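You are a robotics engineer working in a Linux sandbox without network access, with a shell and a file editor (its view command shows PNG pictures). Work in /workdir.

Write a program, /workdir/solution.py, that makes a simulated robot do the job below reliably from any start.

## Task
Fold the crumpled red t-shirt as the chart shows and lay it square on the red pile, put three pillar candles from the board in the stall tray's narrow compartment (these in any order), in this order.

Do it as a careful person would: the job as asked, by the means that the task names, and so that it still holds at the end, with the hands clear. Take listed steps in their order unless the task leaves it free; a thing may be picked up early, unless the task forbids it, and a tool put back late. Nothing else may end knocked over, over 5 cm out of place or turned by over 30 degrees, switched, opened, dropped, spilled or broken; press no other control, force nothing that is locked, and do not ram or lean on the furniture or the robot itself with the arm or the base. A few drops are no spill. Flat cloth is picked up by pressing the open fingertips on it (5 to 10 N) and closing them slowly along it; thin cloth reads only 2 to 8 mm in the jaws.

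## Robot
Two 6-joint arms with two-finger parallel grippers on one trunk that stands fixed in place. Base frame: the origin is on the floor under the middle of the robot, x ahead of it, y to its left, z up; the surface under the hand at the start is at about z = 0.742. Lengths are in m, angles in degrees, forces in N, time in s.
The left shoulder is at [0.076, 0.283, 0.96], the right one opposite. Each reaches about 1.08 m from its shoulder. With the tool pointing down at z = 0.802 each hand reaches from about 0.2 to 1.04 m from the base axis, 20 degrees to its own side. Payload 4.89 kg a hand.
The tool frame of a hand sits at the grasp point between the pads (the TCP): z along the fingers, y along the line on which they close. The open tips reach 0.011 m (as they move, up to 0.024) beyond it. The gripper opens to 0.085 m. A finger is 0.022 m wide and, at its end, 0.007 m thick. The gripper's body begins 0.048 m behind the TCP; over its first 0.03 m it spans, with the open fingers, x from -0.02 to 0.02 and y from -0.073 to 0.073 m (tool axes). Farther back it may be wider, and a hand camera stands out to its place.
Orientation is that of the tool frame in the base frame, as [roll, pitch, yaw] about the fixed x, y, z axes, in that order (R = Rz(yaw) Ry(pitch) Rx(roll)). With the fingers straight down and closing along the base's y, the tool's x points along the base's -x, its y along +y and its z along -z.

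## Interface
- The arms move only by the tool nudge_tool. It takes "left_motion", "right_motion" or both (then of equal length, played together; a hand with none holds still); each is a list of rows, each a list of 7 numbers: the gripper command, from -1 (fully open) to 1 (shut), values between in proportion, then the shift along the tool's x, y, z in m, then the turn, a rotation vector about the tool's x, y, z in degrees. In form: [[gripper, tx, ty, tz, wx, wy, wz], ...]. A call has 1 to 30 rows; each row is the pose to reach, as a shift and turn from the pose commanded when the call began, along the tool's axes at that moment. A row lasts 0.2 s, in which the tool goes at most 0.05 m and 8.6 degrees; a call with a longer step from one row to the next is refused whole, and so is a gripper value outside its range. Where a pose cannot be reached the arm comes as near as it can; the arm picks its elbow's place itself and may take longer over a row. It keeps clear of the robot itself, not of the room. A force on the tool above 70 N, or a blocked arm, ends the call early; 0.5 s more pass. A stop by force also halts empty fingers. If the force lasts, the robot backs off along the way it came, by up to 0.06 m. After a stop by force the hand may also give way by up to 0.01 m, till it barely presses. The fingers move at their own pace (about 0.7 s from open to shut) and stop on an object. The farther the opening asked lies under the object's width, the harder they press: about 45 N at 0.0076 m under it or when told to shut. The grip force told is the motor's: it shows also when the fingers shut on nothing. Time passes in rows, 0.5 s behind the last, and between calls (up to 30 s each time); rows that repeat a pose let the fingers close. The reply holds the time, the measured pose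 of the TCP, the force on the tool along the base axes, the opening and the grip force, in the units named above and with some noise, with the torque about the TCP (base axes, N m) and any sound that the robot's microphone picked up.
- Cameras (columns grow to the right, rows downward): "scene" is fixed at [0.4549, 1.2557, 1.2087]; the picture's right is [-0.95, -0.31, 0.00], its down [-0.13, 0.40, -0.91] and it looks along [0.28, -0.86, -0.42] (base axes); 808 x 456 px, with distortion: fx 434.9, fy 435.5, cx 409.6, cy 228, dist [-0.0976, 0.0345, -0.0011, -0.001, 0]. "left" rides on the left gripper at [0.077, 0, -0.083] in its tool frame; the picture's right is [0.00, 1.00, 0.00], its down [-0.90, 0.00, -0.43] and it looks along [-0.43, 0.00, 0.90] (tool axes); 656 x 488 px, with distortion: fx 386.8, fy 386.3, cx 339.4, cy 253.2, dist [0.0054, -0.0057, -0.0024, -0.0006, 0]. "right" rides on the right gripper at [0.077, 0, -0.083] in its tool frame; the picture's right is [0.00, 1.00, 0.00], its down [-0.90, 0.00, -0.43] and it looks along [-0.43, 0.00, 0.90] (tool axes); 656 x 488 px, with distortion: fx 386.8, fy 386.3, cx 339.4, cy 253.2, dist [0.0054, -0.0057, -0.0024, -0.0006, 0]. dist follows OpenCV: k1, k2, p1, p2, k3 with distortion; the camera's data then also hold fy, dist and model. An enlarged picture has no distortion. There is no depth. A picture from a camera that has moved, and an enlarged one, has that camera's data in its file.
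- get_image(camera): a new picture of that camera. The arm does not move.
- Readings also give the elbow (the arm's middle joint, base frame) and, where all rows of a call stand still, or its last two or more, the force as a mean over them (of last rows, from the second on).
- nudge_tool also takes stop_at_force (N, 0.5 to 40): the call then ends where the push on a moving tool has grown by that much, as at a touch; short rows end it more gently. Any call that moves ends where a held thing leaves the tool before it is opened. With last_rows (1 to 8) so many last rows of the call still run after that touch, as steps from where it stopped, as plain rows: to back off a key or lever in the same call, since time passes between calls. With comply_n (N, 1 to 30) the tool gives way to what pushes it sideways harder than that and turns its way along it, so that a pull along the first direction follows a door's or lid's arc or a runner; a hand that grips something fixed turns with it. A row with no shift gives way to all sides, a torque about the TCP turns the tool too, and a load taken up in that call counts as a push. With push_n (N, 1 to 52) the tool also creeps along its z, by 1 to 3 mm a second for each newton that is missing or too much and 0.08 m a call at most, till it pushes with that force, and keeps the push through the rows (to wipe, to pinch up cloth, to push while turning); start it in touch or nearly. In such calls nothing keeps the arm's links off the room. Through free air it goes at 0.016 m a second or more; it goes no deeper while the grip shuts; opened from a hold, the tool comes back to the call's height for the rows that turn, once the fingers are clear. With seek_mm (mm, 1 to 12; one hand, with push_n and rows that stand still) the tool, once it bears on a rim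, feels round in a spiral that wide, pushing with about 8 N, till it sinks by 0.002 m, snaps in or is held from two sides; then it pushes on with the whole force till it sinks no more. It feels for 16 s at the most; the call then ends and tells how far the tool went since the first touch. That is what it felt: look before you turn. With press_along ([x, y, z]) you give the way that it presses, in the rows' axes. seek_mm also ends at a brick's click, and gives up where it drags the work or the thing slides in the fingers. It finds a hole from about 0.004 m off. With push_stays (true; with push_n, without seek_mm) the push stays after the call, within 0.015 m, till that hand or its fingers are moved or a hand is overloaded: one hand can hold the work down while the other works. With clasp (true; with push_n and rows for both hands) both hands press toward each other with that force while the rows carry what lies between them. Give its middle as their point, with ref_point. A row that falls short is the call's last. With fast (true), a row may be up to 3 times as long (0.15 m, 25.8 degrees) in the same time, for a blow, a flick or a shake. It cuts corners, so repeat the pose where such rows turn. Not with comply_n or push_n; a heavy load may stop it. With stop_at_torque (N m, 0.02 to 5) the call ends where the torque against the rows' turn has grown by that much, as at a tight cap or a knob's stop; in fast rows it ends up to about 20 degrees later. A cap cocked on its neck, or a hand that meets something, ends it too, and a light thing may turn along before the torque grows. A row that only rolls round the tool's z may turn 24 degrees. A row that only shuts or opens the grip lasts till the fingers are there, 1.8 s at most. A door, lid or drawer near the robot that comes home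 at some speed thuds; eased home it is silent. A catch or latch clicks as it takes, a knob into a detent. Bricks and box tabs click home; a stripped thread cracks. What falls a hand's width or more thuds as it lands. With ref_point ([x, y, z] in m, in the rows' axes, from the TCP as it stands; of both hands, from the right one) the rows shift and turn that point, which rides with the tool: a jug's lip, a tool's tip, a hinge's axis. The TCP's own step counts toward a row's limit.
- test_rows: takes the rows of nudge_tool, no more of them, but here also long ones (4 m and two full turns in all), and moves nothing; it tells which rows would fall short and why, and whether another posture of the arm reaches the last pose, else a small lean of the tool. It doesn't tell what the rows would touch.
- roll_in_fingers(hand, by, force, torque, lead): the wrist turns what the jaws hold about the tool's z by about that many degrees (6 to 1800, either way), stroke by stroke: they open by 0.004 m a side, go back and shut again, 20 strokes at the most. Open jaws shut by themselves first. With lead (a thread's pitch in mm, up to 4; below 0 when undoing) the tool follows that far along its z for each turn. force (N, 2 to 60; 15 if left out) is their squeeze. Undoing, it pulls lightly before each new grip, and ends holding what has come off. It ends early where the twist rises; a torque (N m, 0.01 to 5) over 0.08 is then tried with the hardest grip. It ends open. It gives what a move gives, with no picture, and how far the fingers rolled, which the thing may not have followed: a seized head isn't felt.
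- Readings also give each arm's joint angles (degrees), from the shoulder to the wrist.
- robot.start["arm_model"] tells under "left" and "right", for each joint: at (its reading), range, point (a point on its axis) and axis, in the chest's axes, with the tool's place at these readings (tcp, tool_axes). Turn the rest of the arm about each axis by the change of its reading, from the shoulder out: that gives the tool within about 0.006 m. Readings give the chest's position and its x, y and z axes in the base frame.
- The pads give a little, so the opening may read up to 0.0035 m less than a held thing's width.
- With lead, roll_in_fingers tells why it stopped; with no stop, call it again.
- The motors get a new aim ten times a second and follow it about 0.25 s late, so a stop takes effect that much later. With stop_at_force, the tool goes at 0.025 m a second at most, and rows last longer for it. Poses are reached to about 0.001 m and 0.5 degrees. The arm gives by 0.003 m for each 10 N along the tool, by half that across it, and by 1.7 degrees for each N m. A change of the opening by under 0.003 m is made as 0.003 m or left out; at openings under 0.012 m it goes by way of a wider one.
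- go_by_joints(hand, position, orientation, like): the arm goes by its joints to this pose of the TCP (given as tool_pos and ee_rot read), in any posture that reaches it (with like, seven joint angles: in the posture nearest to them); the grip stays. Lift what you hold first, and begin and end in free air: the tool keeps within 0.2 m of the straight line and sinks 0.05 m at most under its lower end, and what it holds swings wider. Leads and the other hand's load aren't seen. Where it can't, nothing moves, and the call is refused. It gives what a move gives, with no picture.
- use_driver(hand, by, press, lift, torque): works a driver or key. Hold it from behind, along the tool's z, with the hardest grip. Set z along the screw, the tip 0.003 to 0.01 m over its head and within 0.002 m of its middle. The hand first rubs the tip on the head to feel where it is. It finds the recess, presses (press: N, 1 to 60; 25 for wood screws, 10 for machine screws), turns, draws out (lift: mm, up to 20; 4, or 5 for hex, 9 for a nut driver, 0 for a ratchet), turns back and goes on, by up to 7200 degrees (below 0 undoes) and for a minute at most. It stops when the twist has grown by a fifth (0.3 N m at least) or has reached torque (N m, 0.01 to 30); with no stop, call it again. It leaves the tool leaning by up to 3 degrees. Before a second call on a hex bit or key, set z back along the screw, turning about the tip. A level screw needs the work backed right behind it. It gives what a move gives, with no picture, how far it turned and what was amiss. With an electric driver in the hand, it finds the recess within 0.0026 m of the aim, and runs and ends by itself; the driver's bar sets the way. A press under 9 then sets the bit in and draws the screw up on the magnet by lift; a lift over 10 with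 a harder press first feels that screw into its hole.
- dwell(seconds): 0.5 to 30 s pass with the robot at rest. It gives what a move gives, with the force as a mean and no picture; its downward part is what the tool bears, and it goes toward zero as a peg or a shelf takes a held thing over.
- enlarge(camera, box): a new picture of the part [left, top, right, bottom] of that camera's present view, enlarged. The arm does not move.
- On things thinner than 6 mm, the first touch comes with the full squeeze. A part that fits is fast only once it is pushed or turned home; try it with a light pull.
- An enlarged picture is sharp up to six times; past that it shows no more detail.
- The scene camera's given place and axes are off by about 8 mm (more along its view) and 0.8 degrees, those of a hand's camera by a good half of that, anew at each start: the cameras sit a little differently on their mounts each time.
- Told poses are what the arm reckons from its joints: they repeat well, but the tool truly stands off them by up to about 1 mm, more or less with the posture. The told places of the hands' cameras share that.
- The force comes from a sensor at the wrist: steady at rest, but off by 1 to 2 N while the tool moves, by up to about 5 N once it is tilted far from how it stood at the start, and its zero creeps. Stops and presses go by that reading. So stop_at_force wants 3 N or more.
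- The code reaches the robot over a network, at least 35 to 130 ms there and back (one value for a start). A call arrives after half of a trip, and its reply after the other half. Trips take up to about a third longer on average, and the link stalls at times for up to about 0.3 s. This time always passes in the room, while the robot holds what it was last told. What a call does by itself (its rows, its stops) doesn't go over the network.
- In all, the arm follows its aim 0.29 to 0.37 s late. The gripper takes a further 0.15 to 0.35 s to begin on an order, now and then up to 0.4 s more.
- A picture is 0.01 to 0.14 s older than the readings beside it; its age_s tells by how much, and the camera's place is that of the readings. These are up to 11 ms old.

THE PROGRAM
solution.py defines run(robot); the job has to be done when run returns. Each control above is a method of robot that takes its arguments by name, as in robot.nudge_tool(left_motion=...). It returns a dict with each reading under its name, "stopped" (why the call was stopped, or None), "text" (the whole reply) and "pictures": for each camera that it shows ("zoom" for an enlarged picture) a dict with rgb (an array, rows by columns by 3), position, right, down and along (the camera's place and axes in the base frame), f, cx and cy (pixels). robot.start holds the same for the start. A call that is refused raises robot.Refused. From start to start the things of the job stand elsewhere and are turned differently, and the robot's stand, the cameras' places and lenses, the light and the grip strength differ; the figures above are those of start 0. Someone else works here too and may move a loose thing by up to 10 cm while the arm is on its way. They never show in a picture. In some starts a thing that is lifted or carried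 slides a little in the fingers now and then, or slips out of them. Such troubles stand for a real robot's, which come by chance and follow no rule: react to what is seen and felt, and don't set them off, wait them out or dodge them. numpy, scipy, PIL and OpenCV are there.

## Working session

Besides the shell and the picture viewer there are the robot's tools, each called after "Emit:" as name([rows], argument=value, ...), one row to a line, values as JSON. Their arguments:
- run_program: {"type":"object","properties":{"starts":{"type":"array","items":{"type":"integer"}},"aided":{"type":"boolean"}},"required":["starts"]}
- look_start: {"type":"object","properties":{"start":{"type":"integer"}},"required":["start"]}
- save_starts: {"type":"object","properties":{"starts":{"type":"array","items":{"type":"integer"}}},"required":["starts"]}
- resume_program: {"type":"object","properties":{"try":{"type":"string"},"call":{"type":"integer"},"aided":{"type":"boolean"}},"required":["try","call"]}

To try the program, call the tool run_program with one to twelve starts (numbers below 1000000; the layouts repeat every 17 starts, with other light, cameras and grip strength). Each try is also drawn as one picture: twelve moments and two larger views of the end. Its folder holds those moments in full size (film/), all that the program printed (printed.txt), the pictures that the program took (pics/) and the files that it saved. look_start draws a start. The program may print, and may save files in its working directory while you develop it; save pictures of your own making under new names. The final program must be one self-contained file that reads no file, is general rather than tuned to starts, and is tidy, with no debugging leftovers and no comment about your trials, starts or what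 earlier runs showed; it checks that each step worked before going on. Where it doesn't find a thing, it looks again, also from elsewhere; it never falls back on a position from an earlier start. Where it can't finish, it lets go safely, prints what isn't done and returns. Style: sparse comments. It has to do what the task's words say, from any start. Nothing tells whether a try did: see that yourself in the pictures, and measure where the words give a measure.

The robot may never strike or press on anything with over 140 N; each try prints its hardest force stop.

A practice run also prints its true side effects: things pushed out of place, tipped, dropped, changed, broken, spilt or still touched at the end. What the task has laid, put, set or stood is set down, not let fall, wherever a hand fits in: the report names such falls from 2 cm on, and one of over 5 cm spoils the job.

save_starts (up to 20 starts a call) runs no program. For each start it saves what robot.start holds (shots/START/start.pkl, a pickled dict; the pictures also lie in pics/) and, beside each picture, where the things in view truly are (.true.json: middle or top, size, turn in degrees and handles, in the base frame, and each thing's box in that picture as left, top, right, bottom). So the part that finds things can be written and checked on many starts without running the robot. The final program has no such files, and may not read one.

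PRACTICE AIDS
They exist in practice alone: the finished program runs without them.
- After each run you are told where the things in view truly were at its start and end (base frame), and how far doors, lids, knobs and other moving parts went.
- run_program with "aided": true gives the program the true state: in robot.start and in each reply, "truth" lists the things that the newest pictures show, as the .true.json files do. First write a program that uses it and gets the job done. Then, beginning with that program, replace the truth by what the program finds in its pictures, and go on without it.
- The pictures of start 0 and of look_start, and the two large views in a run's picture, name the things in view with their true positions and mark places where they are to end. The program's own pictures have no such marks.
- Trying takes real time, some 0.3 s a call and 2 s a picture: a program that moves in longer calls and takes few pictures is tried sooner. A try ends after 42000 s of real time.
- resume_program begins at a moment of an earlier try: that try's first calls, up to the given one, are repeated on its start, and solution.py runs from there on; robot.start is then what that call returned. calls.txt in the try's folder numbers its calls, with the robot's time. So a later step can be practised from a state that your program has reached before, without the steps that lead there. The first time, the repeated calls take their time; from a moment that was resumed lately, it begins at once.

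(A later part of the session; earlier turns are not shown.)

```bash
cd /workdir && cat src/60_routes.py src/70_worker.py
```

```text
# ---------------------------------------------------------------- how to get there

# Fingertips by hand, the yaw across which they close, and the lean wished for.
Station = namedtuple('Station', 'tips yaw lean pinch', defaults=((0, 0), False))
LEANS = np.array([lean for lean in itertools.product(range(-70, 71, 10), repeat=2) if np.hypot(*lean) < 73])
NO_PINCH = (abs(LEANS[:, 0]) > 30) | (LEANS[:, 1] != 0)
IMPOSSIBLE = 1e4


def smoothest(leans, rolls, costs, rigid):
    """The cheapest chain of leans, one for each point of a way; a rigid load keeps its lean."""
    total, origins = costs[0], []
    for i in range(1, len(costs)):
        change = (length(leans[i - 1][:, None] - leans[i]) / 20) ** 2
        if rigid:
            change = IMPOSSIBLE * (1 - np.eye(len(LEANS)))
        steps = total[:, None] + change + IMPOSSIBLE * (abs(rolls[i - 1][:, None] - rolls[i]) > 90)
        origins.append(steps.argmin(0))
        total = steps.min(0) + costs[i]
    picks = [total.argmin()]
    for origin in reversed(origins):
        picks.insert(0, origin[picks[0]])
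    return total.min(), (np.arange(len(picks)), np.array(picks))


def best_route(bench, choices, twists, held, rigid):
    """Legs of poses, one leg a station, for the best of these (penalty, stations)."""
    least, legs = 200, None
    for penalty, stations in sorted(choices, key=lambda choice: choice[0]):
        if penalty >= least:
            break
        hands = list(stations[0].tips)
        idle = [arm_shape(hand, held.get(hand, PARK[hand]))[0] for hand in HANDS if hand not in hands]
        ends = np.cumsum([0] + [1 + int(max(abs(b.yaw - a.yaw) / 30,
                                            *(length(b.tips[h] - a.tips[h]) / 0.15 for h in hands)))
                                for a, b in zip(stations, stations[1:])])
        shares = np.stack([np.interp(range(ends[-1] + 1), ends, row) for row in np.eye(len(ends))], 1)
        options = {hand: [] for hand in hands}
        for hand, flip, twist in itertools.product(hands, (0, 180), twists):
            yaws = shares @ [[s.yaw + flip + twist] for s in stations]
            poses = Pose((shares @ [s.tips[hand] for s in stations])[:, None], tool(yaws, *LEANS.T))
            balls, margin = arm_shape(hand, poses)
            if margin.max(1).min() < 0:
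                continue
            leans = Place(0, yaws).point(*LEANS.T) - (shares @ [s.lean for s in stations])[:, None]
            costs = ((length(leans) / 50) ** 2 + excess(0.002 - bench.headroom(balls)[..., 1:], 0.002)
                     + IMPOSSIBLE * (margin < 0) + (twist / 12) ** 2 / len(yaws))
            costs[ends[[s.pinch for s in stations]]] += IMPOSSIBLE * NO_PINCH + (LEANS[:, 0] / 15) ** 2
            if hand in held:
                costs[0] += 6 * (3 - (poses.R[0] * held[hand].R).sum((1, 2)))
            options[hand].append((costs.min(1).sum(), poses, balls, leans, costs))
        for choice in sorted(itertools.product(*options.values()), key=lambda c: sum(o[0] for o in c)):
            if penalty + sum(option[0] for option in choice) >= least:
                break
            for order in itertools.permutations(zip(hands, choice)):
                total, way, others = penalty, {}, idle
                for hand, (_, poses, balls, leans, costs) in order:
                    for gap in (arms_gap(balls, other) for other in others):
                        costs = costs + IMPOSSIBLE * (gap < 0.012) + excess(0.05 - gap[..., None], 0.012)
                    cost, picks = smoothest(leans, posture(hand, poses)[..., 5], costs, rigid)
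                    total, others = total + cost, [balls[picks][:, None]]
                    way[hand] = list(map(Pose, poses.tip[:, 0], poses.R[picks]))
                if total < least:
                    least, legs = total, [[{h: way[h][i + 1] for h in hands} for i in range(a, b)]
                                          for a, b in zip([-1, *ends], ends)]
    if legs is None:
        raise Setback('the arms found no way')
    return legs


def swing(start, goal, straight):
    """Poses between two, by the joints; the fingertips may keep to straight lines."""
    path = [dict(start) for _ in range(16)]
    for hand in goal:
        postures = np.linspace(posture(hand, start[hand]), posture(hand, goal[hand]), len(path))
        for poses, q, tip in zip(path, postures, np.linspace(start[hand].tip, goal[hand].tip, len(path))):
            poses[hand] = Pose(tip, pose_of(hand, q).R) if straight else pose_of(hand, q)
    return path[1:]


def slack(bench, path):
    """For each pose, how far the arms are from their limits, each other and all else."""
    poses = {hand: Pose(*map(np.array, zip(*(stop[hand] for stop in path)))) for hand in HANDS}
    balls, gaps = map(list, zip(*(arm_shape(hand, poses[hand]) for hand in HANDS)))
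    gaps.append(arms_gap(*balls) - 0.025)
    if bench:
        gaps += [bench.headroom(arm).min(-1) - 0.012 for arm in balls]
    return np.min(gaps, 0)


def free_way(bench, start, goal, tether=np.inf):
    def raised(poses, z):
        return {h: Pose(at_height(poses[h].tip, max(poses[h].tip[2], z)), poses[h].R) for h in goal}

    ends = slack(bench, [start, {**start, **goal}]).min()
    detours = [[]] + [[raised(start, z), raised(goal, z)] for z in (0.92, 1.1)]
    detours += [[raised(start, 0.92), {h: PARK[h] for h in goal}, raised(goal, 0.92)]]
    orders = [[goal]] + [[[hand], [OTHER[hand]]] for hand in HANDS if len(goal) == 2]
    ways = []
    for order, detour, straight in itertools.product(orders, detours, (True, False)):
        path = [start]
        for stop, hands in itertools.product(detour + [goal], order):
            path += swing(path[-1], {hand: stop[hand] for hand in hands}, straight)
        span = max(length(poses[LEFT].tip - poses[RIGHT].tip) for poses in path)
        least = min(slack(bench, path).min() - min(ends, 0), tether - span)
        if least > -0.001:
            return path
        ways.append((least, path))
    least, path = max(ways, key=lambda way: way[0])
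    if least < -0.012:
        raise Setback('the arms found no free way')
    return path


# ---------------------------------------------------------------- looking and reaching

CAMERA = np.array([0.077, 0, -0.083 - TIP])
TABLE_GUESS = 0.742


def sighting(target, distance, R, off_axis):
    """The pose that shows the target so many degrees off the fingers' direction."""
    cos, sin = toward(off_axis)
    return Pose(target - R @ (CAMERA + distance * np.array([-sin, 0, cos])), R)


class Worker:
    def __init__(self, robot):
        self.robot, self.arms = robot, Arms(robot)
        self.bench = self.home = None
        self.mounts, self.tints, self.holding = {}, {}, set()

    def alone(self, poses):
        """These poses, with an idle hand out of the way."""
        return {**{hand: PARK[hand] for hand in HANDS if hand not in self.holding}, **poses}

    def route(self, *choices, twists=(0, -15, 15, -30, 30), rigid=False):
        """Each choice is a list of stations, or a penalty and such a list."""
        choices = [choice if isinstance(choice, tuple) else (0, choice) for choice in choices]
        return best_route(self.bench, choices, twists, self.arms.poses(self.holding), rigid)

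    def travel(self, goal, opening=None, tether=np.inf):
        path = free_way(self.bench, self.arms.poses(), goal, tether)
        self.arms.move(list(goal), Step(path, opening, 0.22))

    def follow(self, *legs, speed=0.2):
        self.arms.move(list(legs[0][0]), *(Step(leg, speed=speed) for leg in legs))

    def grasp(self, down, opening, width):
        hand, = down[-1]
        self.holding.add(hand)
        self.follow(down, speed=0.1)
        self.arms.move([hand], Step(opening=opening))
        if abs(self.arms.width(hand) - width) > 0.004:
            raise Setback('the fingers missed their hold')

    def release(self, opening, *legs):
        hands, self.holding = list(self.holding), set()
        self.arms.move(hands, Step(opening=opening), *(Step(leg, speed=0.08) for leg in legs[:-1]), Step(legs[-1]))

    def picture(self, hand):
        return self.robot.get_image(camera=hand)['pictures'][hand]

    def look(self, hand):
        return View(self.picture(hand), self.mounts[hand], self.tints[hand])

    def overlook(self, xy, distance, offsets, hand=None):
        """Views from above of points ahead and left of a spot, as seen from the arm's base."""
        hand = hand or nearer_hand(xy)
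        place, views = Place(xy, outward(hand, xy)), []
        for offset in offsets:
            target = at_height(place.point(*offset), self.bench.z)
            goals = [self.alone({hand: sighting(target, distance, tool(place.heading, lean), 14)})
                     for lean in sorted(range(-44, 45, 3), key=lambda lean: abs(lean + 14))]
            slacks = slack(self.bench, [{**self.arms.poses(), **goal} for goal in goals])
            self.travel(goals[np.minimum(slacks, 0.005).argmax()], FULL_OPEN)
            views.append(self.look(hand))
        return views

    def survey(self):
        middle = np.mean([pose.tip[1] for pose in self.arms.poses().values()]) + 0.1
        lanes = {LEFT: 0.24 + 0.7 * middle, RIGHT: -0.22 + 0.5 * middle}
        shots = []
        for x, z, yaw, ahead, aside in [(0.42, 1.22, 0, -20, 0), (0.6, 1.25, 0, 5, 0),
                                        (0.66, 1.18, -75, 5, 15), (0.66, 1.18, 75, -5, -15)]:
            self.travel({h: Pose(np.array([x, lanes[h], z]), tool(yaw * SIDE[h], ahead, aside * SIDE[h]))
                         for h in HANDS}, FULL_OPEN)
            shots += [(hand, self.picture(hand)) for hand in HANDS]
        self.mounts = fit_mounts(shots)
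        self.tints = {hand: table_tint([p for h, p in shots if h == hand]) for hand in HANDS}
        views = [View(picture, self.mounts[hand], self.tints[hand]) for hand, picture in shots]
        self.bench = Bench(views, self.touch_table(ROOM.depth(bare_table(views, TABLE_GUESS))))
        self.see_candles(self.bench.board)

    def touch_table(self, room):
        merits = {h: np.minimum(room, 0.15) - 0.3 * abs(distance_from(h, ROOM.xy) - 0.65) for h in HANDS}
        hand = max(HANDS, key=lambda h: merits[h].max())
        xy = ROOM.xy.reshape(-1, 2)[merits[hand].argmax()]
        above = {hand: Pose(at_height(xy, TABLE_GUESS + 0.25), tool(outward(hand, xy)))}
        self.travel(self.alone(above), 0.015)
        self.follow([moved(above, -0.225 * UP)])
        if not self.arms.move([hand], Step([moved(above, -0.28 * UP)], speed=0.02), stop_at_force=5):
            raise Setback('the table was not felt')
        self.arms.move([hand], Step(rows=4), push_n=3)
        z = self.arms.pose(hand).tip[2]
        self.follow([above])
        return z

    def see_candles(self, xy, view=None, around=0.22):
        """Renew what is known of the standing candles near a spot."""
        view = view or self.overlook(xy, 0.5, [(0, 0)])[0]
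        grid, top = Grid(Place(xy, 0), around, around, 0.002), self.bench.z + BOARD_TOP + CANDLE_HEIGHT
        in_sight = grid.depth(view.shows(at_height(grid.xy, top)) & (length(grid.xy - xy) < around))
        seen = find_candles(view, grid, top)
        unseen = [candle for candle in self.bench.candles if grid.sample(in_sight, candle) < 0.03]
        self.bench.update(candles=distinct(seen + unseen))
        return seen

    def see_stall(self, beside=None):
        """Find the tray again. With no shirt beside it, the shirt covers the pile."""
        bench, (tray, pile) = self.bench, self.bench.stall
        grid = Grid(tray, 0.33, 0.29, 0.002)
        allowed = (bench.inside(grid.xy) > 0.005) | (bench.off_tray(grid.xy) < 0.005)
        if beside:
            allowed &= outside(beside, grid.xy) > 0.008
        for offset in [(0, 0), (-0.1, 0), (0.1, 0.06), (0.1, -0.06)]:
            views = self.overlook(tray.xy, 0.56, [offset])
            stall = find_stall(views, grid, bench.z, allowed)
            if stall:
                covered = pile._replace(place=carried_along(pile.place, tray, stall.tray))
                bench.update(stall=stall if beside else Stall(stall.tray, covered))
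                return views[0]
        raise Setback('the stall tray was not found')
```

```bash
cd /workdir && cat src/80_folding.py
```

```text
# ---------------------------------------------------------------- folding

FIRM_PINCH = 0.0022
# The way of the hands that tuck a side: outward from its fold line, and height.
TUCK = [(-0.17, 0.18), (-0.17, 0.145), (-0.08, 0.065), (-0.04, 0.035), (0.005, 0.012)]


class Folder(Worker):
    def pair(self, place, ahead, half_span, height, lean=0.0, pinch=False):
        """A station of both hands side by side, closing along the place's heading."""
        tips = {h: at_height(place.point(ahead, SIDE[h] * half_span), self.bench.z + height) for h in HANDS}
        return Station(tips, place.heading + 90, lean * toward(place.heading), pinch)

    def pinch(self, above, down, opening, feel=False):
        arms, hands = self.arms, list(above[-1])
        self.travel(self.alone(above[-1]), opening)
        self.holding.update(hands)
        for _ in range(3):
            spots = {hand: down[-1][hand] for hand in hands}
            if feel:
                arms.move(hands, Step([moved(spots, -0.015 * UP)], speed=0.025), stop_at_force=4)
            else:
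                self.follow([{h: Pose(tip + (0.003 + 0.011 * abs(R[2, 0])) * UP, R) for h, (tip, R) in spots.items()}])
            arms.move(hands, Step(rows=3), push_n=6)
            arms.move(hands, Step(opening=0, rows=2), push_n=6)
            hands = [hand for hand in hands if arms.width(hand) < FIRM_PINCH]
            if not hands:
                return
            opening += 0.008
            arms.move(hands, Step(opening=0.015), Step([moved(arms.poses(hands), 0.03 * UP)]), Step(opening=opening))
        raise Setback('the cloth would not be pinched')

    def check_hold(self):
        if not all(map(self.arms.grips, self.holding)):
            raise Setback('the cloth is not in the fingers')

    def span(self):
        return length(self.arms.pose(LEFT).tip - self.arms.pose(RIGHT).tip)

    def see_cloth(self, close=False):
        for _ in range(3):
            offsets = [(-0.03, 0)] if close else [(-0.14, 0), (0.12, 0)]
            cloth = Cloth(self.overlook(self.bench.shirt, 0.42 if close else 0.6, offsets), self.bench)
            shift, self.bench.shirt = length(cloth.middle - self.bench.shirt), cloth.middle
            if shift < 0.08:
                break
        return cloth

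    def find_shirt(self):
        bench = self.bench
        for spot in (bench.shirt, plan_relay(bench), bench.heap, bench.board, bench.stall.tray.xy):
            bench.shirt = spot
            with contextlib.suppress(Setback):
                return self.see_cloth(close=length(spot - bench.heap) < 0.1)
        bench.shirt = bench.stall.pile.place.xy
        raise Setback('the shirt was not found')

    def corner(self, cloth, costs):
        """A hand, a sharp corner heading into the cloth, and ways to pinch it; by a rim, closing along it."""
        bench = self.bench
        inward, blunt = cloth.corners()
        spots = cloth.outline + 0.013 * inward
        unfit = excess(0.015 - np.minimum(bench.inside(spots), bench.off_tray(spots))[:, None], 0.005)
        costs = {h: costs[h] + 50 * blunt + unfit + reach_cost(h, spots[:, None], outward(h, spots[:, None]))
                 for h in costs}
        hand = min(costs, key=lambda h: costs[h].min())
        spot, way_in = spots[costs[hand].argmin()], inward[costs[hand].argmin()]
        corner, off_rim, ways = Place(spot, bearing(way_in)), bench.clear(spot), []
        if abs(off_rim) < 0.05:
            around = toward(np.arange(0, 360, 30))
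            way_in = np.sign(off_rim) * unit(bench.clear(spot + 0.015 * around) @ around)
        for twist in range(-60, 91, 30):
            xy = spot + max(0.022 + 0.024 * abs(toward(twist)[1]) - abs(off_rim), 0) * way_in
            ways.append((abs(twist) / 10, [Station({hand: at_height(xy, bench.z + z)}, bearing(way_in) + twist,
                                                   pinch=True) for z in (0.06, 0.012)]))
        return hand, corner, ways

    def trail(self, holder, corner, ways, place):
        """Let the shirt hang from one corner, then drag its lowest part straight on the table."""
        def onward(yaw):
            return [Station({holder: at_height(xy, self.bench.z + z)}, yaw) for xy, z in points]

        points = [(plan_lift(self.bench, holder, corner.xy), TRAIL[0][1])]
        points += [(place.point(ahead), z) for ahead, z in TRAIL]
        turn = wrap(place.heading + 25 * SIDE[holder] - corner.heading)
        above, down, *lift, lower, drag = self.route(*(
            (penalty + abs(wrap(more)) / 10,
             way + [Station({holder: way[0].tips[holder] + 0.2 * UP}, way[0].yaw)] + onward(way[0].yaw + turn + more))
            for penalty, way in ways for more in (0, -40, 40, -80, 80, -360 * np.sign(turn))), twists=[0])
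        self.pinch(above, down, 0.04, feel=True)
        self.follow(*lift)
        self.check_hold()
        self.bench.shirt = place.xy
        self.follow(lower, drag, speed=0.12)
        self.check_hold()

    def lay_aside(self, holder):
        """Trail the shirt from this hand onto the free table."""
        place, xy = plan_trail(self.bench, holder)[1], self.arms.pose(holder).tip[:2]
        points = [(plan_lift(self.bench, holder, xy), TRAIL[0][1])]
        points += [(place.point(ahead), z) for ahead, z in TRAIL[:2] + [(0.12, 0.3), (0.16, 0.05)]]
        first, *legs = self.route([Station({holder: at_height(xy, self.bench.z + z)}, 0) for xy, z in points],
                                  twists=range(-60, 91, 30))
        self.travel(self.alone(first[-1]))
        self.bench.shirt = place.xy
        self.follow(*legs)

    def take_far_end(self, hand, place):
        end = place.xy
        for _ in range(3):
            cloth = Cloth(self.overlook(end, 0.42, [(-0.03, 0)], hand), self.bench)
            distances = length(cloth.outline - place.point(0.5))
            aim, end = end, cloth.outline[distances.argmax()]
            if length(end - aim) < 0.1:
                break
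        self.pinch(*self.route(*self.corner(cloth, {hand: -400 * distances})[2], twists=[0]), 0.04, feel=True)

    def draw(self, holder, place):
        """Stretch the shirt between the hands and draw what hangs from them onto the table."""
        def station(span, loose, ahead, height, back, higher):
            sleeve = at_height(place.point(ahead, -side * SLEEVE_GRIP), self.bench.z + height)
            to_hem = unit(at_height(place.point(back, side * (SLEEVE_TIP[1] + BODY)) - place.xy, higher))
            tips = {OTHER[holder]: sleeve, holder: sleeve + (span - loose) * to_hem}
            for tip in tips.values():
                under = Place(tip[:2], place.heading).point(*patch(-0.025, 0.06, 0.025, 0.01))
                tip[2] = max(tip[2], self.bench.z + self.bench.highest(under) + 0.015)
            return Station(tips, place.heading, 30 * toward(place.heading + 40 * side))

        side = SIDE[holder]
        bar, stretch, *_ = self.route([station(self.span(), 0, *DRAW[0][1:])]
                                      + [station(DIAGONAL + 0.03, *step) for step in DRAW])
        self.travel(bar[-1], tether=self.span() + 0.005)
        self.arms.move(HANDS, Step(stretch, speed=0.025), stop_at_force=4)
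        self.check_hold()
        self.bench.shirt = place.point(-0.17)
        *legs, up = self.route([station(self.span(), *step) for step in DRAW])
        self.follow(*legs)
        self.release(0.05, up)
        return place

    def unfurl(self, cloth, face_down=None):
        """Take the shirt by two opposite ends; a hand that reaches across turns it over."""
        trails = {hand: plan_trail(self.bench, hand) for hand in HANDS}
        costs = {h: cost - 15 * place.local(cloth.middle)[0] for h, (cost, place) in trails.items()}
        if face_down:
            costs = {h: costs[h] + 100 * (SIDE[h] * face_down.local(cloth.outline)[1] > -0.12) for h in HANDS}
        holder, corner, ways = self.corner(cloth, costs)
        self.trail(holder, corner, ways, trails[holder][1])
        self.take_far_end(OTHER[holder], trails[holder][1])
        return self.draw(holder, plan_draw(self.bench, holder))

    def lay_out(self, collar, goal):
        """Lift the shirt by its shoulders and lay it down from the hem on."""
        if collar.grips is None:
            return False
        (start, half), (end, taut) = between(*collar.grips), between(*goal.point(*collar.spots.T))
        stations = [self.pair(start, 0, half, 0.07), self.pair(start, 0, half, 0, pinch=True)]
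        stations += [self.pair(place, ahead, taut - 0.004, height, lean) for place, ahead, height, lean in (
            (start, -0.08, 0.42, 0), (end, -0.288, 0.55, 0), (end, -0.438, 0.47, 0), (end, -0.166, 0.18, 20),
            (end, 0, 0.012, 25), (end, 0, 0.04, 25), (end, -0.03, 0.14, 20))]
        try:
            above, down, *legs = self.route(stations, twists=range(-75, 91, 15))
        except Setback:
            return False
        self.pinch(above, down, 0.03)
        self.follow(*legs[:2])
        self.arms.move(HANDS, Step([parted(legs[1][-1], 0.07)], speed=0.012), stop_at_force=3.5)
        self.check_hold()
        spare = max(self.span() - 2 * taut - 0.012, 0)
        *lay, clear, up = ([parted(poses, spare) for poses in leg] for leg in legs[2:])
        self.bench.shirt = goal.point(HEM / 2)
        self.follow(lay[0])
        self.follow(*lay[1:])
        self.release(0.03, clear, up)
        return True

    def spread(self, goal):
        """Bring the shirt to lie flat and face up; tell where, and which sides are untidy."""
        lays, expected, cloth = 0, None, self.find_shirt()
        for _ in range(14):
            collar = cloth.collar(expected)
            shirt, untidy = cloth.fit(collar.place if collar else expected) if lays else (None, [])
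            if shirt and not cloth.print_place(shirt):
                lays, expected = 0, self.unfurl(cloth, face_down=shirt)
            elif shirt and lays:
                return shirt, untidy
            elif collar and lays < 2 and self.lay_out(collar, goal):
                lays, expected = lays + 1, goal
            else:
                lays, expected = 0, self.unfurl(cloth)
            cloth = self.see_cloth()
        raise Setback('the shirt would not lie flat')

    def tuck(self, shirt, side, drags, high):
        """Lift the shirt along a fold line and lay it down again over its hanging side and sleeve.

        A high lift also lets the other side drop open.
        """
        def station(hands, place, out, height, stretch=0.003, pinch=False):
            spots = place.point(grips + (stretch, -stretch), side * (FOLD_LINE + out - TAPER))
            return Station(dict(zip(hands, at_height(spots, self.bench.z + height))), place.heading, pinch=pinch)

        grips, after = np.array(TUCK_GRIPS), after_tuck(shirt, side, drags)
        grips[1] += np.clip(0.012 - self.bench.inside(shirt.point(grips[1], side * FOLD_LINE)), 0, 0.07)
        lifts = [(60 * high, [])] + high * [(0, [(-0.25, 0.4), (-0.37, 0.37)]), (20, [(-0.25, 0.4), (-0.3, 0.33)])]
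        above, down, lift, *lay, clear, up = self.route(*((penalty, [
            station(hands, shirt, 0, 0.07, 0), station(hands, shirt, 0, 0, 0, True),
            *(station(hands, shirt, *spot) for spot in swing_out + TUCK),
            *(station(hands, after, *spot) for spot in ((-0.015, 0.006), (0.01, 0.014), (0, 0.14)))])
            for hands in (HANDS, HANDS[::-1]) for penalty, swing_out in lifts))
        self.pinch(above, down, 0.032)
        self.follow(lift)
        self.check_hold()
        self.bench.shirt = after.point(HEM / 2)
        self.follow(*lay)
        self.release(0.014, clear, up)
        return after

    def fold_sides(self):
        (shirt, untidy), tucked = self.spread(plan_layout(self.bench).flat), []
        for _ in range(7):
            if untidy:
                plan, tucked = plan_layout(self.bench, shirt, [(-untidy[0], untidy[0])]), []
            else:
                plan = plan_layout(self.bench, shirt, itertools.permutations({1, -1} - set(tucked)))
            expected = self.tuck(shirt, plan.side, plan.drags, bool(untidy))
            tucked.append(plan.side)
            cloth, caught = self.see_cloth(), untidy[1:]
            shirt, untidy = cloth.fit(expected, tucked)
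            if not shirt or not cloth.print_place(shirt):
                break
            untidy = untidy or caught
            if len(tucked) == 2 and not untidy:
                return shirt, cloth.print_place(shirt)
        raise Setback('the sides did not fold neatly')
```

```bash
cd /workdir && cat src/85_stacking.py src/90_candles.py dev/debug.py; cat /tmp/carry.py
```

```text
# ---------------------------------------------------------------- onto the pile

# Ahead of the packet's middle, height and lean of the hands that lay it down and leave it.
LAYING = [(0.14, 0.3, 0), (0.14, 0.218, 0), (0.056, 0.193, 0), (-0.014, 0.128, 15), (-0.084, 0.053, 30),
          (-0.109, 0.018, 35), (-0.134, 0.038, 35), (-0.14, 0.13, 25)]


class Stacker(Folder):
    def slide_tray(self, goal, beside=None):
        def station(hand, place, height):
            return Station({hand: at_height(place.point(NEAR_RIM), self.bench.z + height)},
                           place.heading + 90, pinch=True)

        for _ in range(3):
            self.see_stall(beside)
            tray, pile = self.bench.stall
            if length(tray.xy - goal.xy) < 0.012 and abs(wrap(tray.heading - goal.heading)) < 4:
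                return
            above, down, slide, up = self.route(*([
                station(hand, *spot) for spot in ((tray, 0.07), (tray, 0.011), (goal, 0.011), (goal, 0.1))]
                for hand in HANDS), twists=[0], rigid=True)
            self.travel(self.alone(above[-1]), 0.04)
            self.grasp(down, 0, RIM_WIDTH)
            self.follow(slide, speed=0.1)
            self.bench.update(stall=Stall(goal, pile._replace(place=carried_along(pile.place, tray, goal))))
            self.release(0.035, up)
        raise Setback('the tray did not follow')

    def return_tray(self):
        if self.home:
            self.slide_tray(self.home)
            self.home = None

    def carry(self, start, goal, surface):
        """Lift the shirt at its waist, so that the hem hangs behind the collar, and lay it down collar first."""
        over = goal.shifted(LAYING[0][0])
        stations = [self.pair(start, 0, WAIST_GRIP, 0.07), self.pair(start, 0, WAIST_GRIP, 0.004, pinch=True)]
        stations += [self.pair(Place(xy, heading), 0, WAIST_GRIP, 0.35) for xy, heading
                     in zip(np.linspace(start.xy, over.xy, 3, False), np.linspace(start.heading, over.heading, 3, False))]
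        stations += [self.pair(goal, ahead, WAIST_GRIP, surface + height, lean) for ahead, height, lean in LAYING]
        above, down, lift, *lay, clear, up = self.route(stations, twists=(0, -15, 15))
        self.pinch(above, down, 0.046)
        self.follow(lift, speed=0.15)
        self.check_hold()
        self.follow(*lay[:3], speed=0.15)
        self.bench.shirt = goal.xy
        self.follow(*lay[3:], speed=0.12)
        self.release(0.02, clear, up)

    def see_packet(self, expected, print_offset, views, on_pile):
        """The folded shirt's place, told by its print."""
        cloth = Cloth(views, self.bench, on_pile)
        printed = cloth.print_place(expected.shifted(PACKET))
        if not printed:
            raise Setback('the print is not on top')
        packet = printed.shifted(*print_offset)
        out = outside(Box(packet, PACKET, FOLDED), cloth.outline)
        if on_pile:
            out = np.minimum(out, outside(self.bench.stall.pile, cloth.outline) - 0.01)
        if out.max() > 0.02:
            raise Setback('the folded shirt is not neat')
        return packet

    def stack(self, strip, printed):
        middle = strip.shifted(-PACKET + 0.002)
        print_offset = *printed.local(middle.xy), middle.heading - printed.heading
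        box, waist = strip_box(strip), strip.shifted(WAIST)
        self.see_stall(box)
        plan = plan_handover(self.bench, box, 0)
        if plan.rest:
            self.carry(waist, plan.rest, 0)
            packet = self.see_packet(plan.rest, print_offset, self.overlook(plan.rest.xy, 0.5, [(0, 0)]), False)
            box, waist = Box(packet, PACKET + 0.005, FOLDED + 0.005), packet.shifted(0.02 - PACKET)
            plan = plan_handover(self.bench, box, 0.02 - PACKET, HANDOVERS[:2])
        if plan.tray:
            self.home = self.home or self.bench.stall.tray
            self.attempt(lambda: self.slide_tray(plan.tray, box), 3)
        self.carry(waist, self.bench.stall.pile.place, PILE_TOP)
        self.attempt(lambda: self.square_up(print_offset), 2)

    def square_up(self, print_offset):
        for tolerance in (0.006, 0.008, 0.012, 0.016):
            views = [self.see_stall()]
            pile = self.bench.stall.pile.place
            packet = self.see_packet(pile, print_offset, views, True)
            if length(packet.xy - pile.xy) + PACKET * abs(np.radians(packet.heading - pile.heading)) < tolerance:
                return
            self.drag(packet, pile)
        raise Setback('the shirt is not square on the pile')

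    def drag(self, start, goal):
        """Shift the folded shirt with the open fingertips resting on it."""
        top = self.bench.z + PILE_TOP
        above, down, drag, up = self.route(*([
            Station({hand: at_height(place.xy, top + z)}, place.heading + turn, pinch=True)
            for place, z in ((start, 0.035), (start, 0), (goal, 0), (goal, 0.08))]
            for hand in HANDS for turn in (0, 45, 90, 135)), twists=[0], rigid=True)
        hand, = above[-1]
        self.travel(self.alone(above[-1]), 0.078)
        self.arms.move([hand], Step([moved(down[-1], -0.02 * UP)], speed=0.02), stop_at_force=3)
        self.arms.move([hand], Step(rows=4), push_n=2.5)
        sunk = (self.arms.pose(hand).tip[2] - top) * UP
        self.arms.move([hand], Step([moved(drag[-1], sunk)], speed=0.02, rows=3), push_n=2.5)
        self.follow(up)

    def take_off_pile(self):
        pile = self.bench.stall.pile.place
        above, down = self.route(*([
            Station({hand: at_height(pile.point(0.04), self.bench.z + PILE_TOP + z)}, pile.heading + 90, pinch=True)
            for z in (0.09, 0.01)] for hand in HANDS), twists=range(-60, 91, 30))
        self.pinch(above, down, 0.03, feel=True)
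        self.lay_aside(*self.holding)
        self.let_go()

    def place_shirt(self):
        on_pile = self.bench.off_tray(self.bench.shirt) < 0
        self.return_tray()
        if on_pile:
            self.take_off_pile()
        self.stack(*self.fold_sides())

    def let_go(self):
        """Set down what is held, open the hands and raise them."""
        arms, bench = self.arms, self.bench
        for hand in sorted(self.holding, key=arms.grips):
            with contextlib.suppress(Setback, self.robot.Refused):
                height = arms.pose(hand).tip[2] - bench.z
                if arms.grips(hand) and arms.opening[hand]:
                    arms.move([hand], Step([moved(arms.poses([hand]), -height * UP)]), stop_at_force=5)
                elif arms.grips(hand) and len(self.holding) == 1 and height > 0.1:
                    self.lay_aside(hand)
            self.holding.remove(hand)
            with contextlib.suppress(Setback, self.robot.Refused):
                rise = max(bench.z + 0.16 - arms.pose(hand).tip[2], 0) * UP
                arms.move([hand], Step(opening=min(arms.width(hand) + 0.025, FULL_OPEN)),
                          Step([moved(arms.poses([hand]), rise)]))

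    def attempt(self, step, tries):
        for left in reversed(range(tries)):
            try:
                return step()
            except (Setback, self.robot.Refused):
                self.let_go()
                if not left:
                    raise


# ---------------------------------------------------------------- candles

SLOTS = np.array([-0.074, 0, 0.074])
CANDLE_GRIP = 0.055  # over its foot


class Job(Stacker):
    def stocked(self, xy):
        return outside(Box(self.bench.stall.tray.shifted(COMPARTMENT), 0.015, 0.1), xy) < 0

    def grip_yaws(self, xy):
        """Penalties and yaws with which the fingers keep off the other candles."""
        yaws = np.arange(0, 180, 22.5)
        fingers = Place(xy, yaws[:, None]).point(0, np.array([-0.055, -0.035, 0.035, 0.055]))
        gaps = nearest(fingers, self.bench.candles) - CANDLE_RADIUS
        return [(penalty, yaw) for penalty, yaw in zip(excess(0.05 - gaps, 0.01), yaws) if penalty < 8]

    def candle_route(self, xy, goal):
        def stations(hand, pick, put):
            swept = pick + outward(hand, goal) - outward(hand, xy)
            put = swept + wrap(put - swept, 180)
            return [Station({hand: at_height(spot, self.bench.z + CANDLE_GRIP - TIP + z)}, yaw, pinch=True)
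                    for spot, z, yaw in ((xy, 0.11, pick), (xy, BOARD_TOP, pick), (xy, over, pick), (goal, over, put),
                                         (goal, 0.025, put), (goal, 0, put), (goal, 0.09, put))]

        lane = Place(xy, bearing(goal - xy)).point(*patch(0, length(goal - xy), 0.03, 0.01))
        over = self.bench.highest(lane) + 0.02
        legs = self.route(*((a + b, stations(hand, pick, put))
                            for hand in HANDS if distance_from(hand, [xy, goal]).max() < 1.03
                            for a, pick in self.grip_yaws(xy) for b, put in self.grip_yaws(goal)),
                          twists=[0], rigid=True)
        # The candle is held at the TCP, not at the fingertips.
        return [[{hand: Pose(tip + TIP * (R[:, 2] + UP), R) for hand, (tip, R) in poses.items()} for poses in leg]
                for leg in legs]

    def move_candle(self, xy, goal):
        bench, others = self.bench, [other for other in self.bench.candles if other is not xy]
        bench.update(candles=others)
        try:
            legs = self.candle_route(xy, goal)
        except Setback:
            goal = plan_relay(bench)
            legs = self.candle_route(xy, goal)
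        finally:
            bench.update(candles=others + [xy])
        above, down, lift, over, lower, put, up = legs
        hand, = above[-1]
        self.travel(self.alone(above[-1]), FULL_OPEN)
        shift = min((seen - xy for seen in self.see_candles(xy, self.look(hand), 0.06)), key=length, default=None)
        if shift is None or length(shift) > 0.015:
            raise Setback('the candle is not where it was')
        down, lift = ([moved(poses, at_height(shift, 0)) for poses in leg] for leg in (above + down, lift))
        self.grasp(down, 2 * CANDLE_RADIUS - 0.005, 2 * CANDLE_RADIUS)
        bench.update(candles=others + [goal])
        self.follow(lift, over, lower)
        if not self.arms.move([hand], Step([moved(put[-1], -0.015 * UP)], speed=0.015), stop_at_force=4):
            raise Setback('the candle did not touch down')
        self.release(0.062, up)

    def loose_candle(self):
        """Look where candles were last, then all about the board and from there to the tray."""
        bench = self.bench
        compartment = bench.stall.tray.point(COMPARTMENT)
        known = sorted((xy for xy in bench.candles if not self.stocked(xy)), key=lambda xy: length(xy - compartment))
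        for spot in [*known, *np.linspace(bench.board, compartment, 4), *bench.board + 0.15 * toward([0, 120, 240])]:
            loose = [xy for xy in self.see_candles(spot) if not self.stocked(xy)]
            if loose:
                return min(loose, key=lambda xy: length(xy - compartment))
        raise Setback('no more candles were found')

    def stock_candles(self):
        bench = self.bench
        for _ in range(3 * len(SLOTS)):
            self.see_stall()
            self.see_candles(bench.stall.tray.point(COMPARTMENT))
            if sum(map(self.stocked, bench.candles)) >= len(SLOTS):
                return
            xy = self.loose_candle()
            free = [slot for slot in bench.stall.tray.point(COMPARTMENT, SLOTS)
                    if nearest(slot, [other for other in bench.candles if other is not xy]) > 0.055]
            if not free:
                raise Setback('the compartment has no free place')
            self.move_candle(xy, max(free, key=lambda slot: length(slot - bench.board)))
        raise Setback('the candles did not stay in the compartment')


def run(robot):
    job = Job(robot)
    steps = [('finding the things', job.survey, 2), ('folding the shirt onto the pile', job.place_shirt, 8),
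             ('putting the tray back', job.return_tray, 3), ('putting the candles in the tray', job.stock_candles, 8)]
    for i, (_, step, tries) in enumerate(steps):
        try:
            job.attempt(step, tries)
        except (Setback, robot.Refused) as trouble:
            print(f"Not done: {', '.join(name for name, *_ in steps[i:])} ({trouble}).")
            return
    print('The shirt lies folded on the pile and three candles stand in the narrow compartment.')


import sys, os, pickle, time
np.set_printoptions(precision=3, suppress=True, linewidth=200)
class Spy:
    """logs calls and saves pictures"""
    def __init__(s, robot):
        sys.stdout = open('log.txt', 'w', buffering=1)
        s.r, s.Refused, s.start, s.n, s.t0, s.truth = robot, robot.Refused, robot.start, 0, time.time(), {}
        if 'left_tool_pos' not in s.start: s.start = robot.dwell(seconds=.5)
        s.last = s.start; s.calls = 0
        s.k = int(os.getcwd().split('start')[-1])
        global SPY; SPY = s
    def where(s):
        f = sys._getframe(2); out = []
        while f and f.f_code.co_name != 'run':
            if f.f_code.co_name[0] != '<': out.append(f.f_code.co_name)
            f = f.f_back
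        return [o for o in out[::-1] if o not in ('move', 'picture', 'look', 'attempt', 'traced')]
    def save(s, tag, **d):
        s.n += 1; pickle.dump(dict(d, tag=tag), open(f'p{s.n:03d}.pkl', 'wb')); return s.n
    def __getattr__(s, name):
        def call(**kw):
            s.calls += 1; r = getattr(s.r, name)(**kw); w = s.where()
            if name in ('get_image', 'enlarge'):
                p = next(iter(r['pictures'].values()))
                n = s.save('/'.join(w[-2:]), **p, truth=r.get('truth'), cam=kw['camera'], reading={k: v for k, v in s.last.items() if k[:4] in ('left', 'righ')})
                t = [t for t in r.get('truth') or [] if t['name'] == 'red t-shirt']
                for x in r.get('truth') or []: s.truth[x['name']] = x
                print('pic', n, kw['camera'], '/'.join(w), t and {k: t[0].get(k) for k in ('own_corners', 'neck', 'top_z')})
            elif name == 'test_rows':
                if 'short' in r['text']: print('TEST', '/'.join(w), r['text'][:400])
            else:
                s.last = r
                print(f"  [{'/'.join(w[-3:])}] t={r['time']} real={time.time()-s.t0:.0f}", *[f"{h[0]}: p={r[h+'_tool_pos']} F={r.get(h+'_mean force', r[h+'_ft_force'])} w={r[h+'_gripper_width']}" for h in HANDS if h + '_motion' in kw],
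                      *[l[:150] for l in r['text'].split('\n') if not l.startswith(('time', 'left_', 'right_', 'chest', 'left joints', 'right joints'))])
            return r
        return call
def film(tag, box=None):
    r = SPY.r.enlarge(camera='scene', box=list(box)) if box else SPY.r.get_image(camera='scene')
    print('film', SPY.save(tag, **next(iter(r['pictures'].values())), truth=r.get('truth'), cam='scene'), tag)
def shot(tag, xyz, r=.22):
    global SCENE
    if 'SCENE' not in globals(): SCENE = View(SPY.r.get_image(camera='scene')['pictures']['scene'])
    u, v = SCENE.project(np.array(xyz)); d = min(220, 435 * r / length(xyz - SCENE.eye)); u, v = np.clip(u, d, 807 - d), np.clip(v, d, 455 - d)
    film(tag, [int(u - d), int(v - d), int(u + d), int(v + d)])
_route = best_route
def best_route(*a, **k):
    legs = _route(*a, **k)
    print('  route', *[f"{h[0]}: yaw {bearing(legs[0][-1][h].R[:,1])-90:.0f} leans {[int(np.degrees(np.arccos(min(1,-l[-1][h].R[2,2])))+.5) for l in legs]}" for h in legs[0][0]])
    return legs
_Cloth = Cloth.__init__
def _cloth(s, views, bench, *a, **k):
    _Cloth(s, views, bench, *a, **k)
    g = Grid(Place(s.middle, 0), .33, .33, .0012); pts = at_height(g.xy, bench.z + .005 + PILE_TOP * any(a)); im = np.zeros(g.shape + (3,), np.uint8)
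    for v in views[::-1]:
        m = v.shows(pts); im[m] = cv2.remap(v.rgb, v.project(pts).astype(np.float32), None, 1)[m]
    c = s.collar(); print('  collar', round(s.misfit, 1), c)
    for P, col, r in [(s.outline[::4], (0, 0, 255), 1)] + ([(c.grips, (0, 255, 0), 3)] if c and c.grips is not None else []):
        for q in g.index(P).T: cv2.circle(im, (int(q[1]), int(q[0])), r, col, -1)
    SPY.save('ortho', rgb=im[::-1, ::-1].copy())
Cloth.__init__ = _cloth
_flat=Cloth.flat
def flat(s,near,tucked=(),untidy=()):
    p=_flat(s,near,tucked,untidy); q=p or near; m=abs(s.misses(q,silhouette(tucked,untidy))); a,l=q.local(s.outline)
    print('flat',p and (p.xy,round(p.heading)),tucked,untidy,'q80 %.3f max %.3f'%(np.quantile(m,.8),m.max()),'off',np.array(near.local(q.xy)),'%.1f'%(q.heading-near.heading),'ext',np.array([a.max(),a.min(),l.max(),l.min()]),[int(s.neat(q,k,k in tucked)) for k in (1,-1)])
    pp=s.print_place(q)
    if pp: print('  print',np.array(q.local(pp.xy)),'%.1f'%(pp.heading-q.heading),len(s.printed))
    return p
Cloth.flat=flat
_collar=Cloth.collar
def collar(s,e=None):
    c=_collar(s,e)
    if e: print('  expected collar',round(s.misfit,1),c and np.array(e.local(c.place.xy)),c and round(c.place.heading-e.heading))
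    return c
Cloth.collar=collar
_see_packet=Stacker.see_packet
def see_packet(s,expected,off,views,on_pile):
    shot('packet',at_height(expected.xy,s.bench.z+.05),.18)
    c=Cloth.__new__(Cloth); _Cloth(c,views,s.bench,on_pile); p=c.print_place(expected.shifted(PACKET))
    if p:
        p=p.shifted(*off); a,l=p.local(c.outline); print('packet',np.array(expected.local(p.xy)),'%.1f'%(p.heading-expected.heading),'ext',np.array([a.max(),a.min(),l.max(),l.min()]))
    t,q=SPY.truth.get('red t-shirt'),SPY.truth.get('folded red t-shirt')
    if t and q: print('packet true',[(round(1000*a),round(1000*b)) for k in ('corners','own_corners') for a,b in zip(*expected.local(np.array(t[k])))],'high %d'%(1000*(t['top_z']-(q['foot_top_z'][1] if on_pile else s.bench.z))))
    return _see_packet(s,expected,off,views,on_pile)
Stacker.see_packet=see_packet
def _plain(x):
    if isinstance(x, tuple) and hasattr(x, '_fields'): return ('@', type(x).__name__, [_plain(v) for v in x])
    if isinstance(x, dict): return {k: _plain(v) for k, v in x.items()}
    return x
def _rich(x):
    if isinstance(x, tuple) and len(x) == 3 and isinstance(x[0], str) and x[0] == '@': return globals()[x[1]](*map(_rich, x[2]))
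    if isinstance(x, dict): return {k: _rich(v) for k, v in x.items()}
    return x
def keep(job, name="state", **more):
    pickle.dump(_plain(dict(bench=job.bench.__dict__, mounts=job.mounts, tints=job.tints, **more)), open(name + '.pkl', 'wb'))
def restore(job, path):
    d = _rich(pickle.load(open(path, 'rb'))); job.bench = Bench.__new__(Bench); job.bench.__dict__ = d['bench']; job.mounts, job.tints = d['mounts'], d['tints']; return d
import traceback
_run = run
_let_go = Stacker.let_go
def let_go(s):
    e = sys.exc_info()
    if e[1]: print('NOTE', e[1], [x.name for x in traceback.extract_tb(e[2])][1:], 't=%s' % SPY.last['time'])
    LIMIT[0] -= 1
    if LIMIT[0] < 0: raise RuntimeError('too many setbacks')
    _let_go(s)
Stacker.let_go = let_go
LIMIT = [99]
def _trace(cls, name):
    old = getattr(cls, name)
    def traced(s, *a, **k):
        print('STEP', name, 'call', SPY.calls, 't=%s' % SPY.last['time'], *[x for x in a if isinstance(x, (Place, str, int, float))])
        keep(s, 'state%d' % SPY.calls, home=s.home, args={i: x for i, x in enumerate(a) if not isinstance(x, Cloth)})
        COUNT[name] = COUNT.get(name, 99) - 1
        if COUNT[name] < 0: raise RuntimeError('enough ' + name)
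        return old(s, *a, **k)
    setattr(cls, name, traced)
COUNT = {}
for _n in 'unfurl draw lay_out tuck stack carry square_up drag slide_tray stock_candles'.split(): _trace(Job, _n)
def run(robot):
    try: main(Spy(robot))
    except Exception: print('CRASH', traceback.format_exc())
def measure(self,tag,pile=None):
    pile=pile or self.bench.stall.pile.place; z=self.bench.z
    shot(tag,at_height(pile.xy,z+.05),.16)
    T={t['name']:t for t in SPY.r.get_image(camera='scene')['truth']}; t=T['red t-shirt']
    print('M',tag,[(round(1000*a),round(1000*b)) for k in ('corners','own_corners') for a,b in zip(*pile.local(np.array(t[k])))],'z',[round(1000*(c[2]-z-PILE_TOP)) for c in t['own_corners']],'high %d'%(1000*(t['top_z']-z-PILE_TOP)),'mid %d'%(1000*(t['centre'][2]-z-PILE_TOP)))
def carry(self, start, goal, surface, G=.057, LAY=LAYING, op=.046, sp=.12, film=False):
    over = goal.shifted(LAY[0][0])
    stations = [self.pair(start, 0, G, 0.07), self.pair(start, 0, G, 0.004, pinch=True)]
    stations += [self.pair(Place(xy, heading), 0, G, 0.35) for xy, heading in zip(np.linspace(start.xy, over.xy, 3, False), np.linspace(start.heading, over.heading, 3, False))]
    stations += [self.pair(goal, ahead, G, surface + height, lean) for ahead, height, lean in LAY]
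    above, down, lift, *lay, clear, up = self.route(stations, twists=(0, -15, 15))
    self.pinch(above, down, op); z=self.bench.z
    self.follow(lift, speed=0.15)
    self.follow(*lay[:3], speed=0.15)
    if film:
        for i,l in enumerate(lay[3:]):
            measure(self,'lay%d'%i); self.follow(l,speed=sp)
    else: self.follow(*lay[3:], speed=sp)
    self.release(0.02, clear, up)
def pats(self,pile,spots,op=.04,low=.014):
    st=[self.pair(pile,a,half,PILE_TOP+h) for a,half in spots for h in (.07,low,.07)]
    legs=self.route(st,twists=[0])
    self.travel(self.alone(legs[0][-1]),op)
    for i in range(len(spots)):
        self.follow(*legs[3*i:3*i+2],speed=.08); self.follow(legs[3*i+2],speed=.1); measure(self,'pat%d'%i)
def side_pat(self, pile, inner=.098):
    st=[self.pair(pile,.055,half,PILE_TOP+h) for half,h in ((.15,.06),(.15,0),(.12,0),(inner,.003),(.13,.003),(.13,.1))]
    above,down,*push,up=self.route(st,twists=[0])
    self.travel(self.alone(above[-1]),.05); self.follow(down); self.follow(*push[:2],speed=.04)
    self.follow(push[2],up,speed=.1)
def begin(robot,path):
    j=Job(robot); d=restore(j,'/workdir/runs/'+path+'.pkl'); return j,list(d['args'].values())
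```

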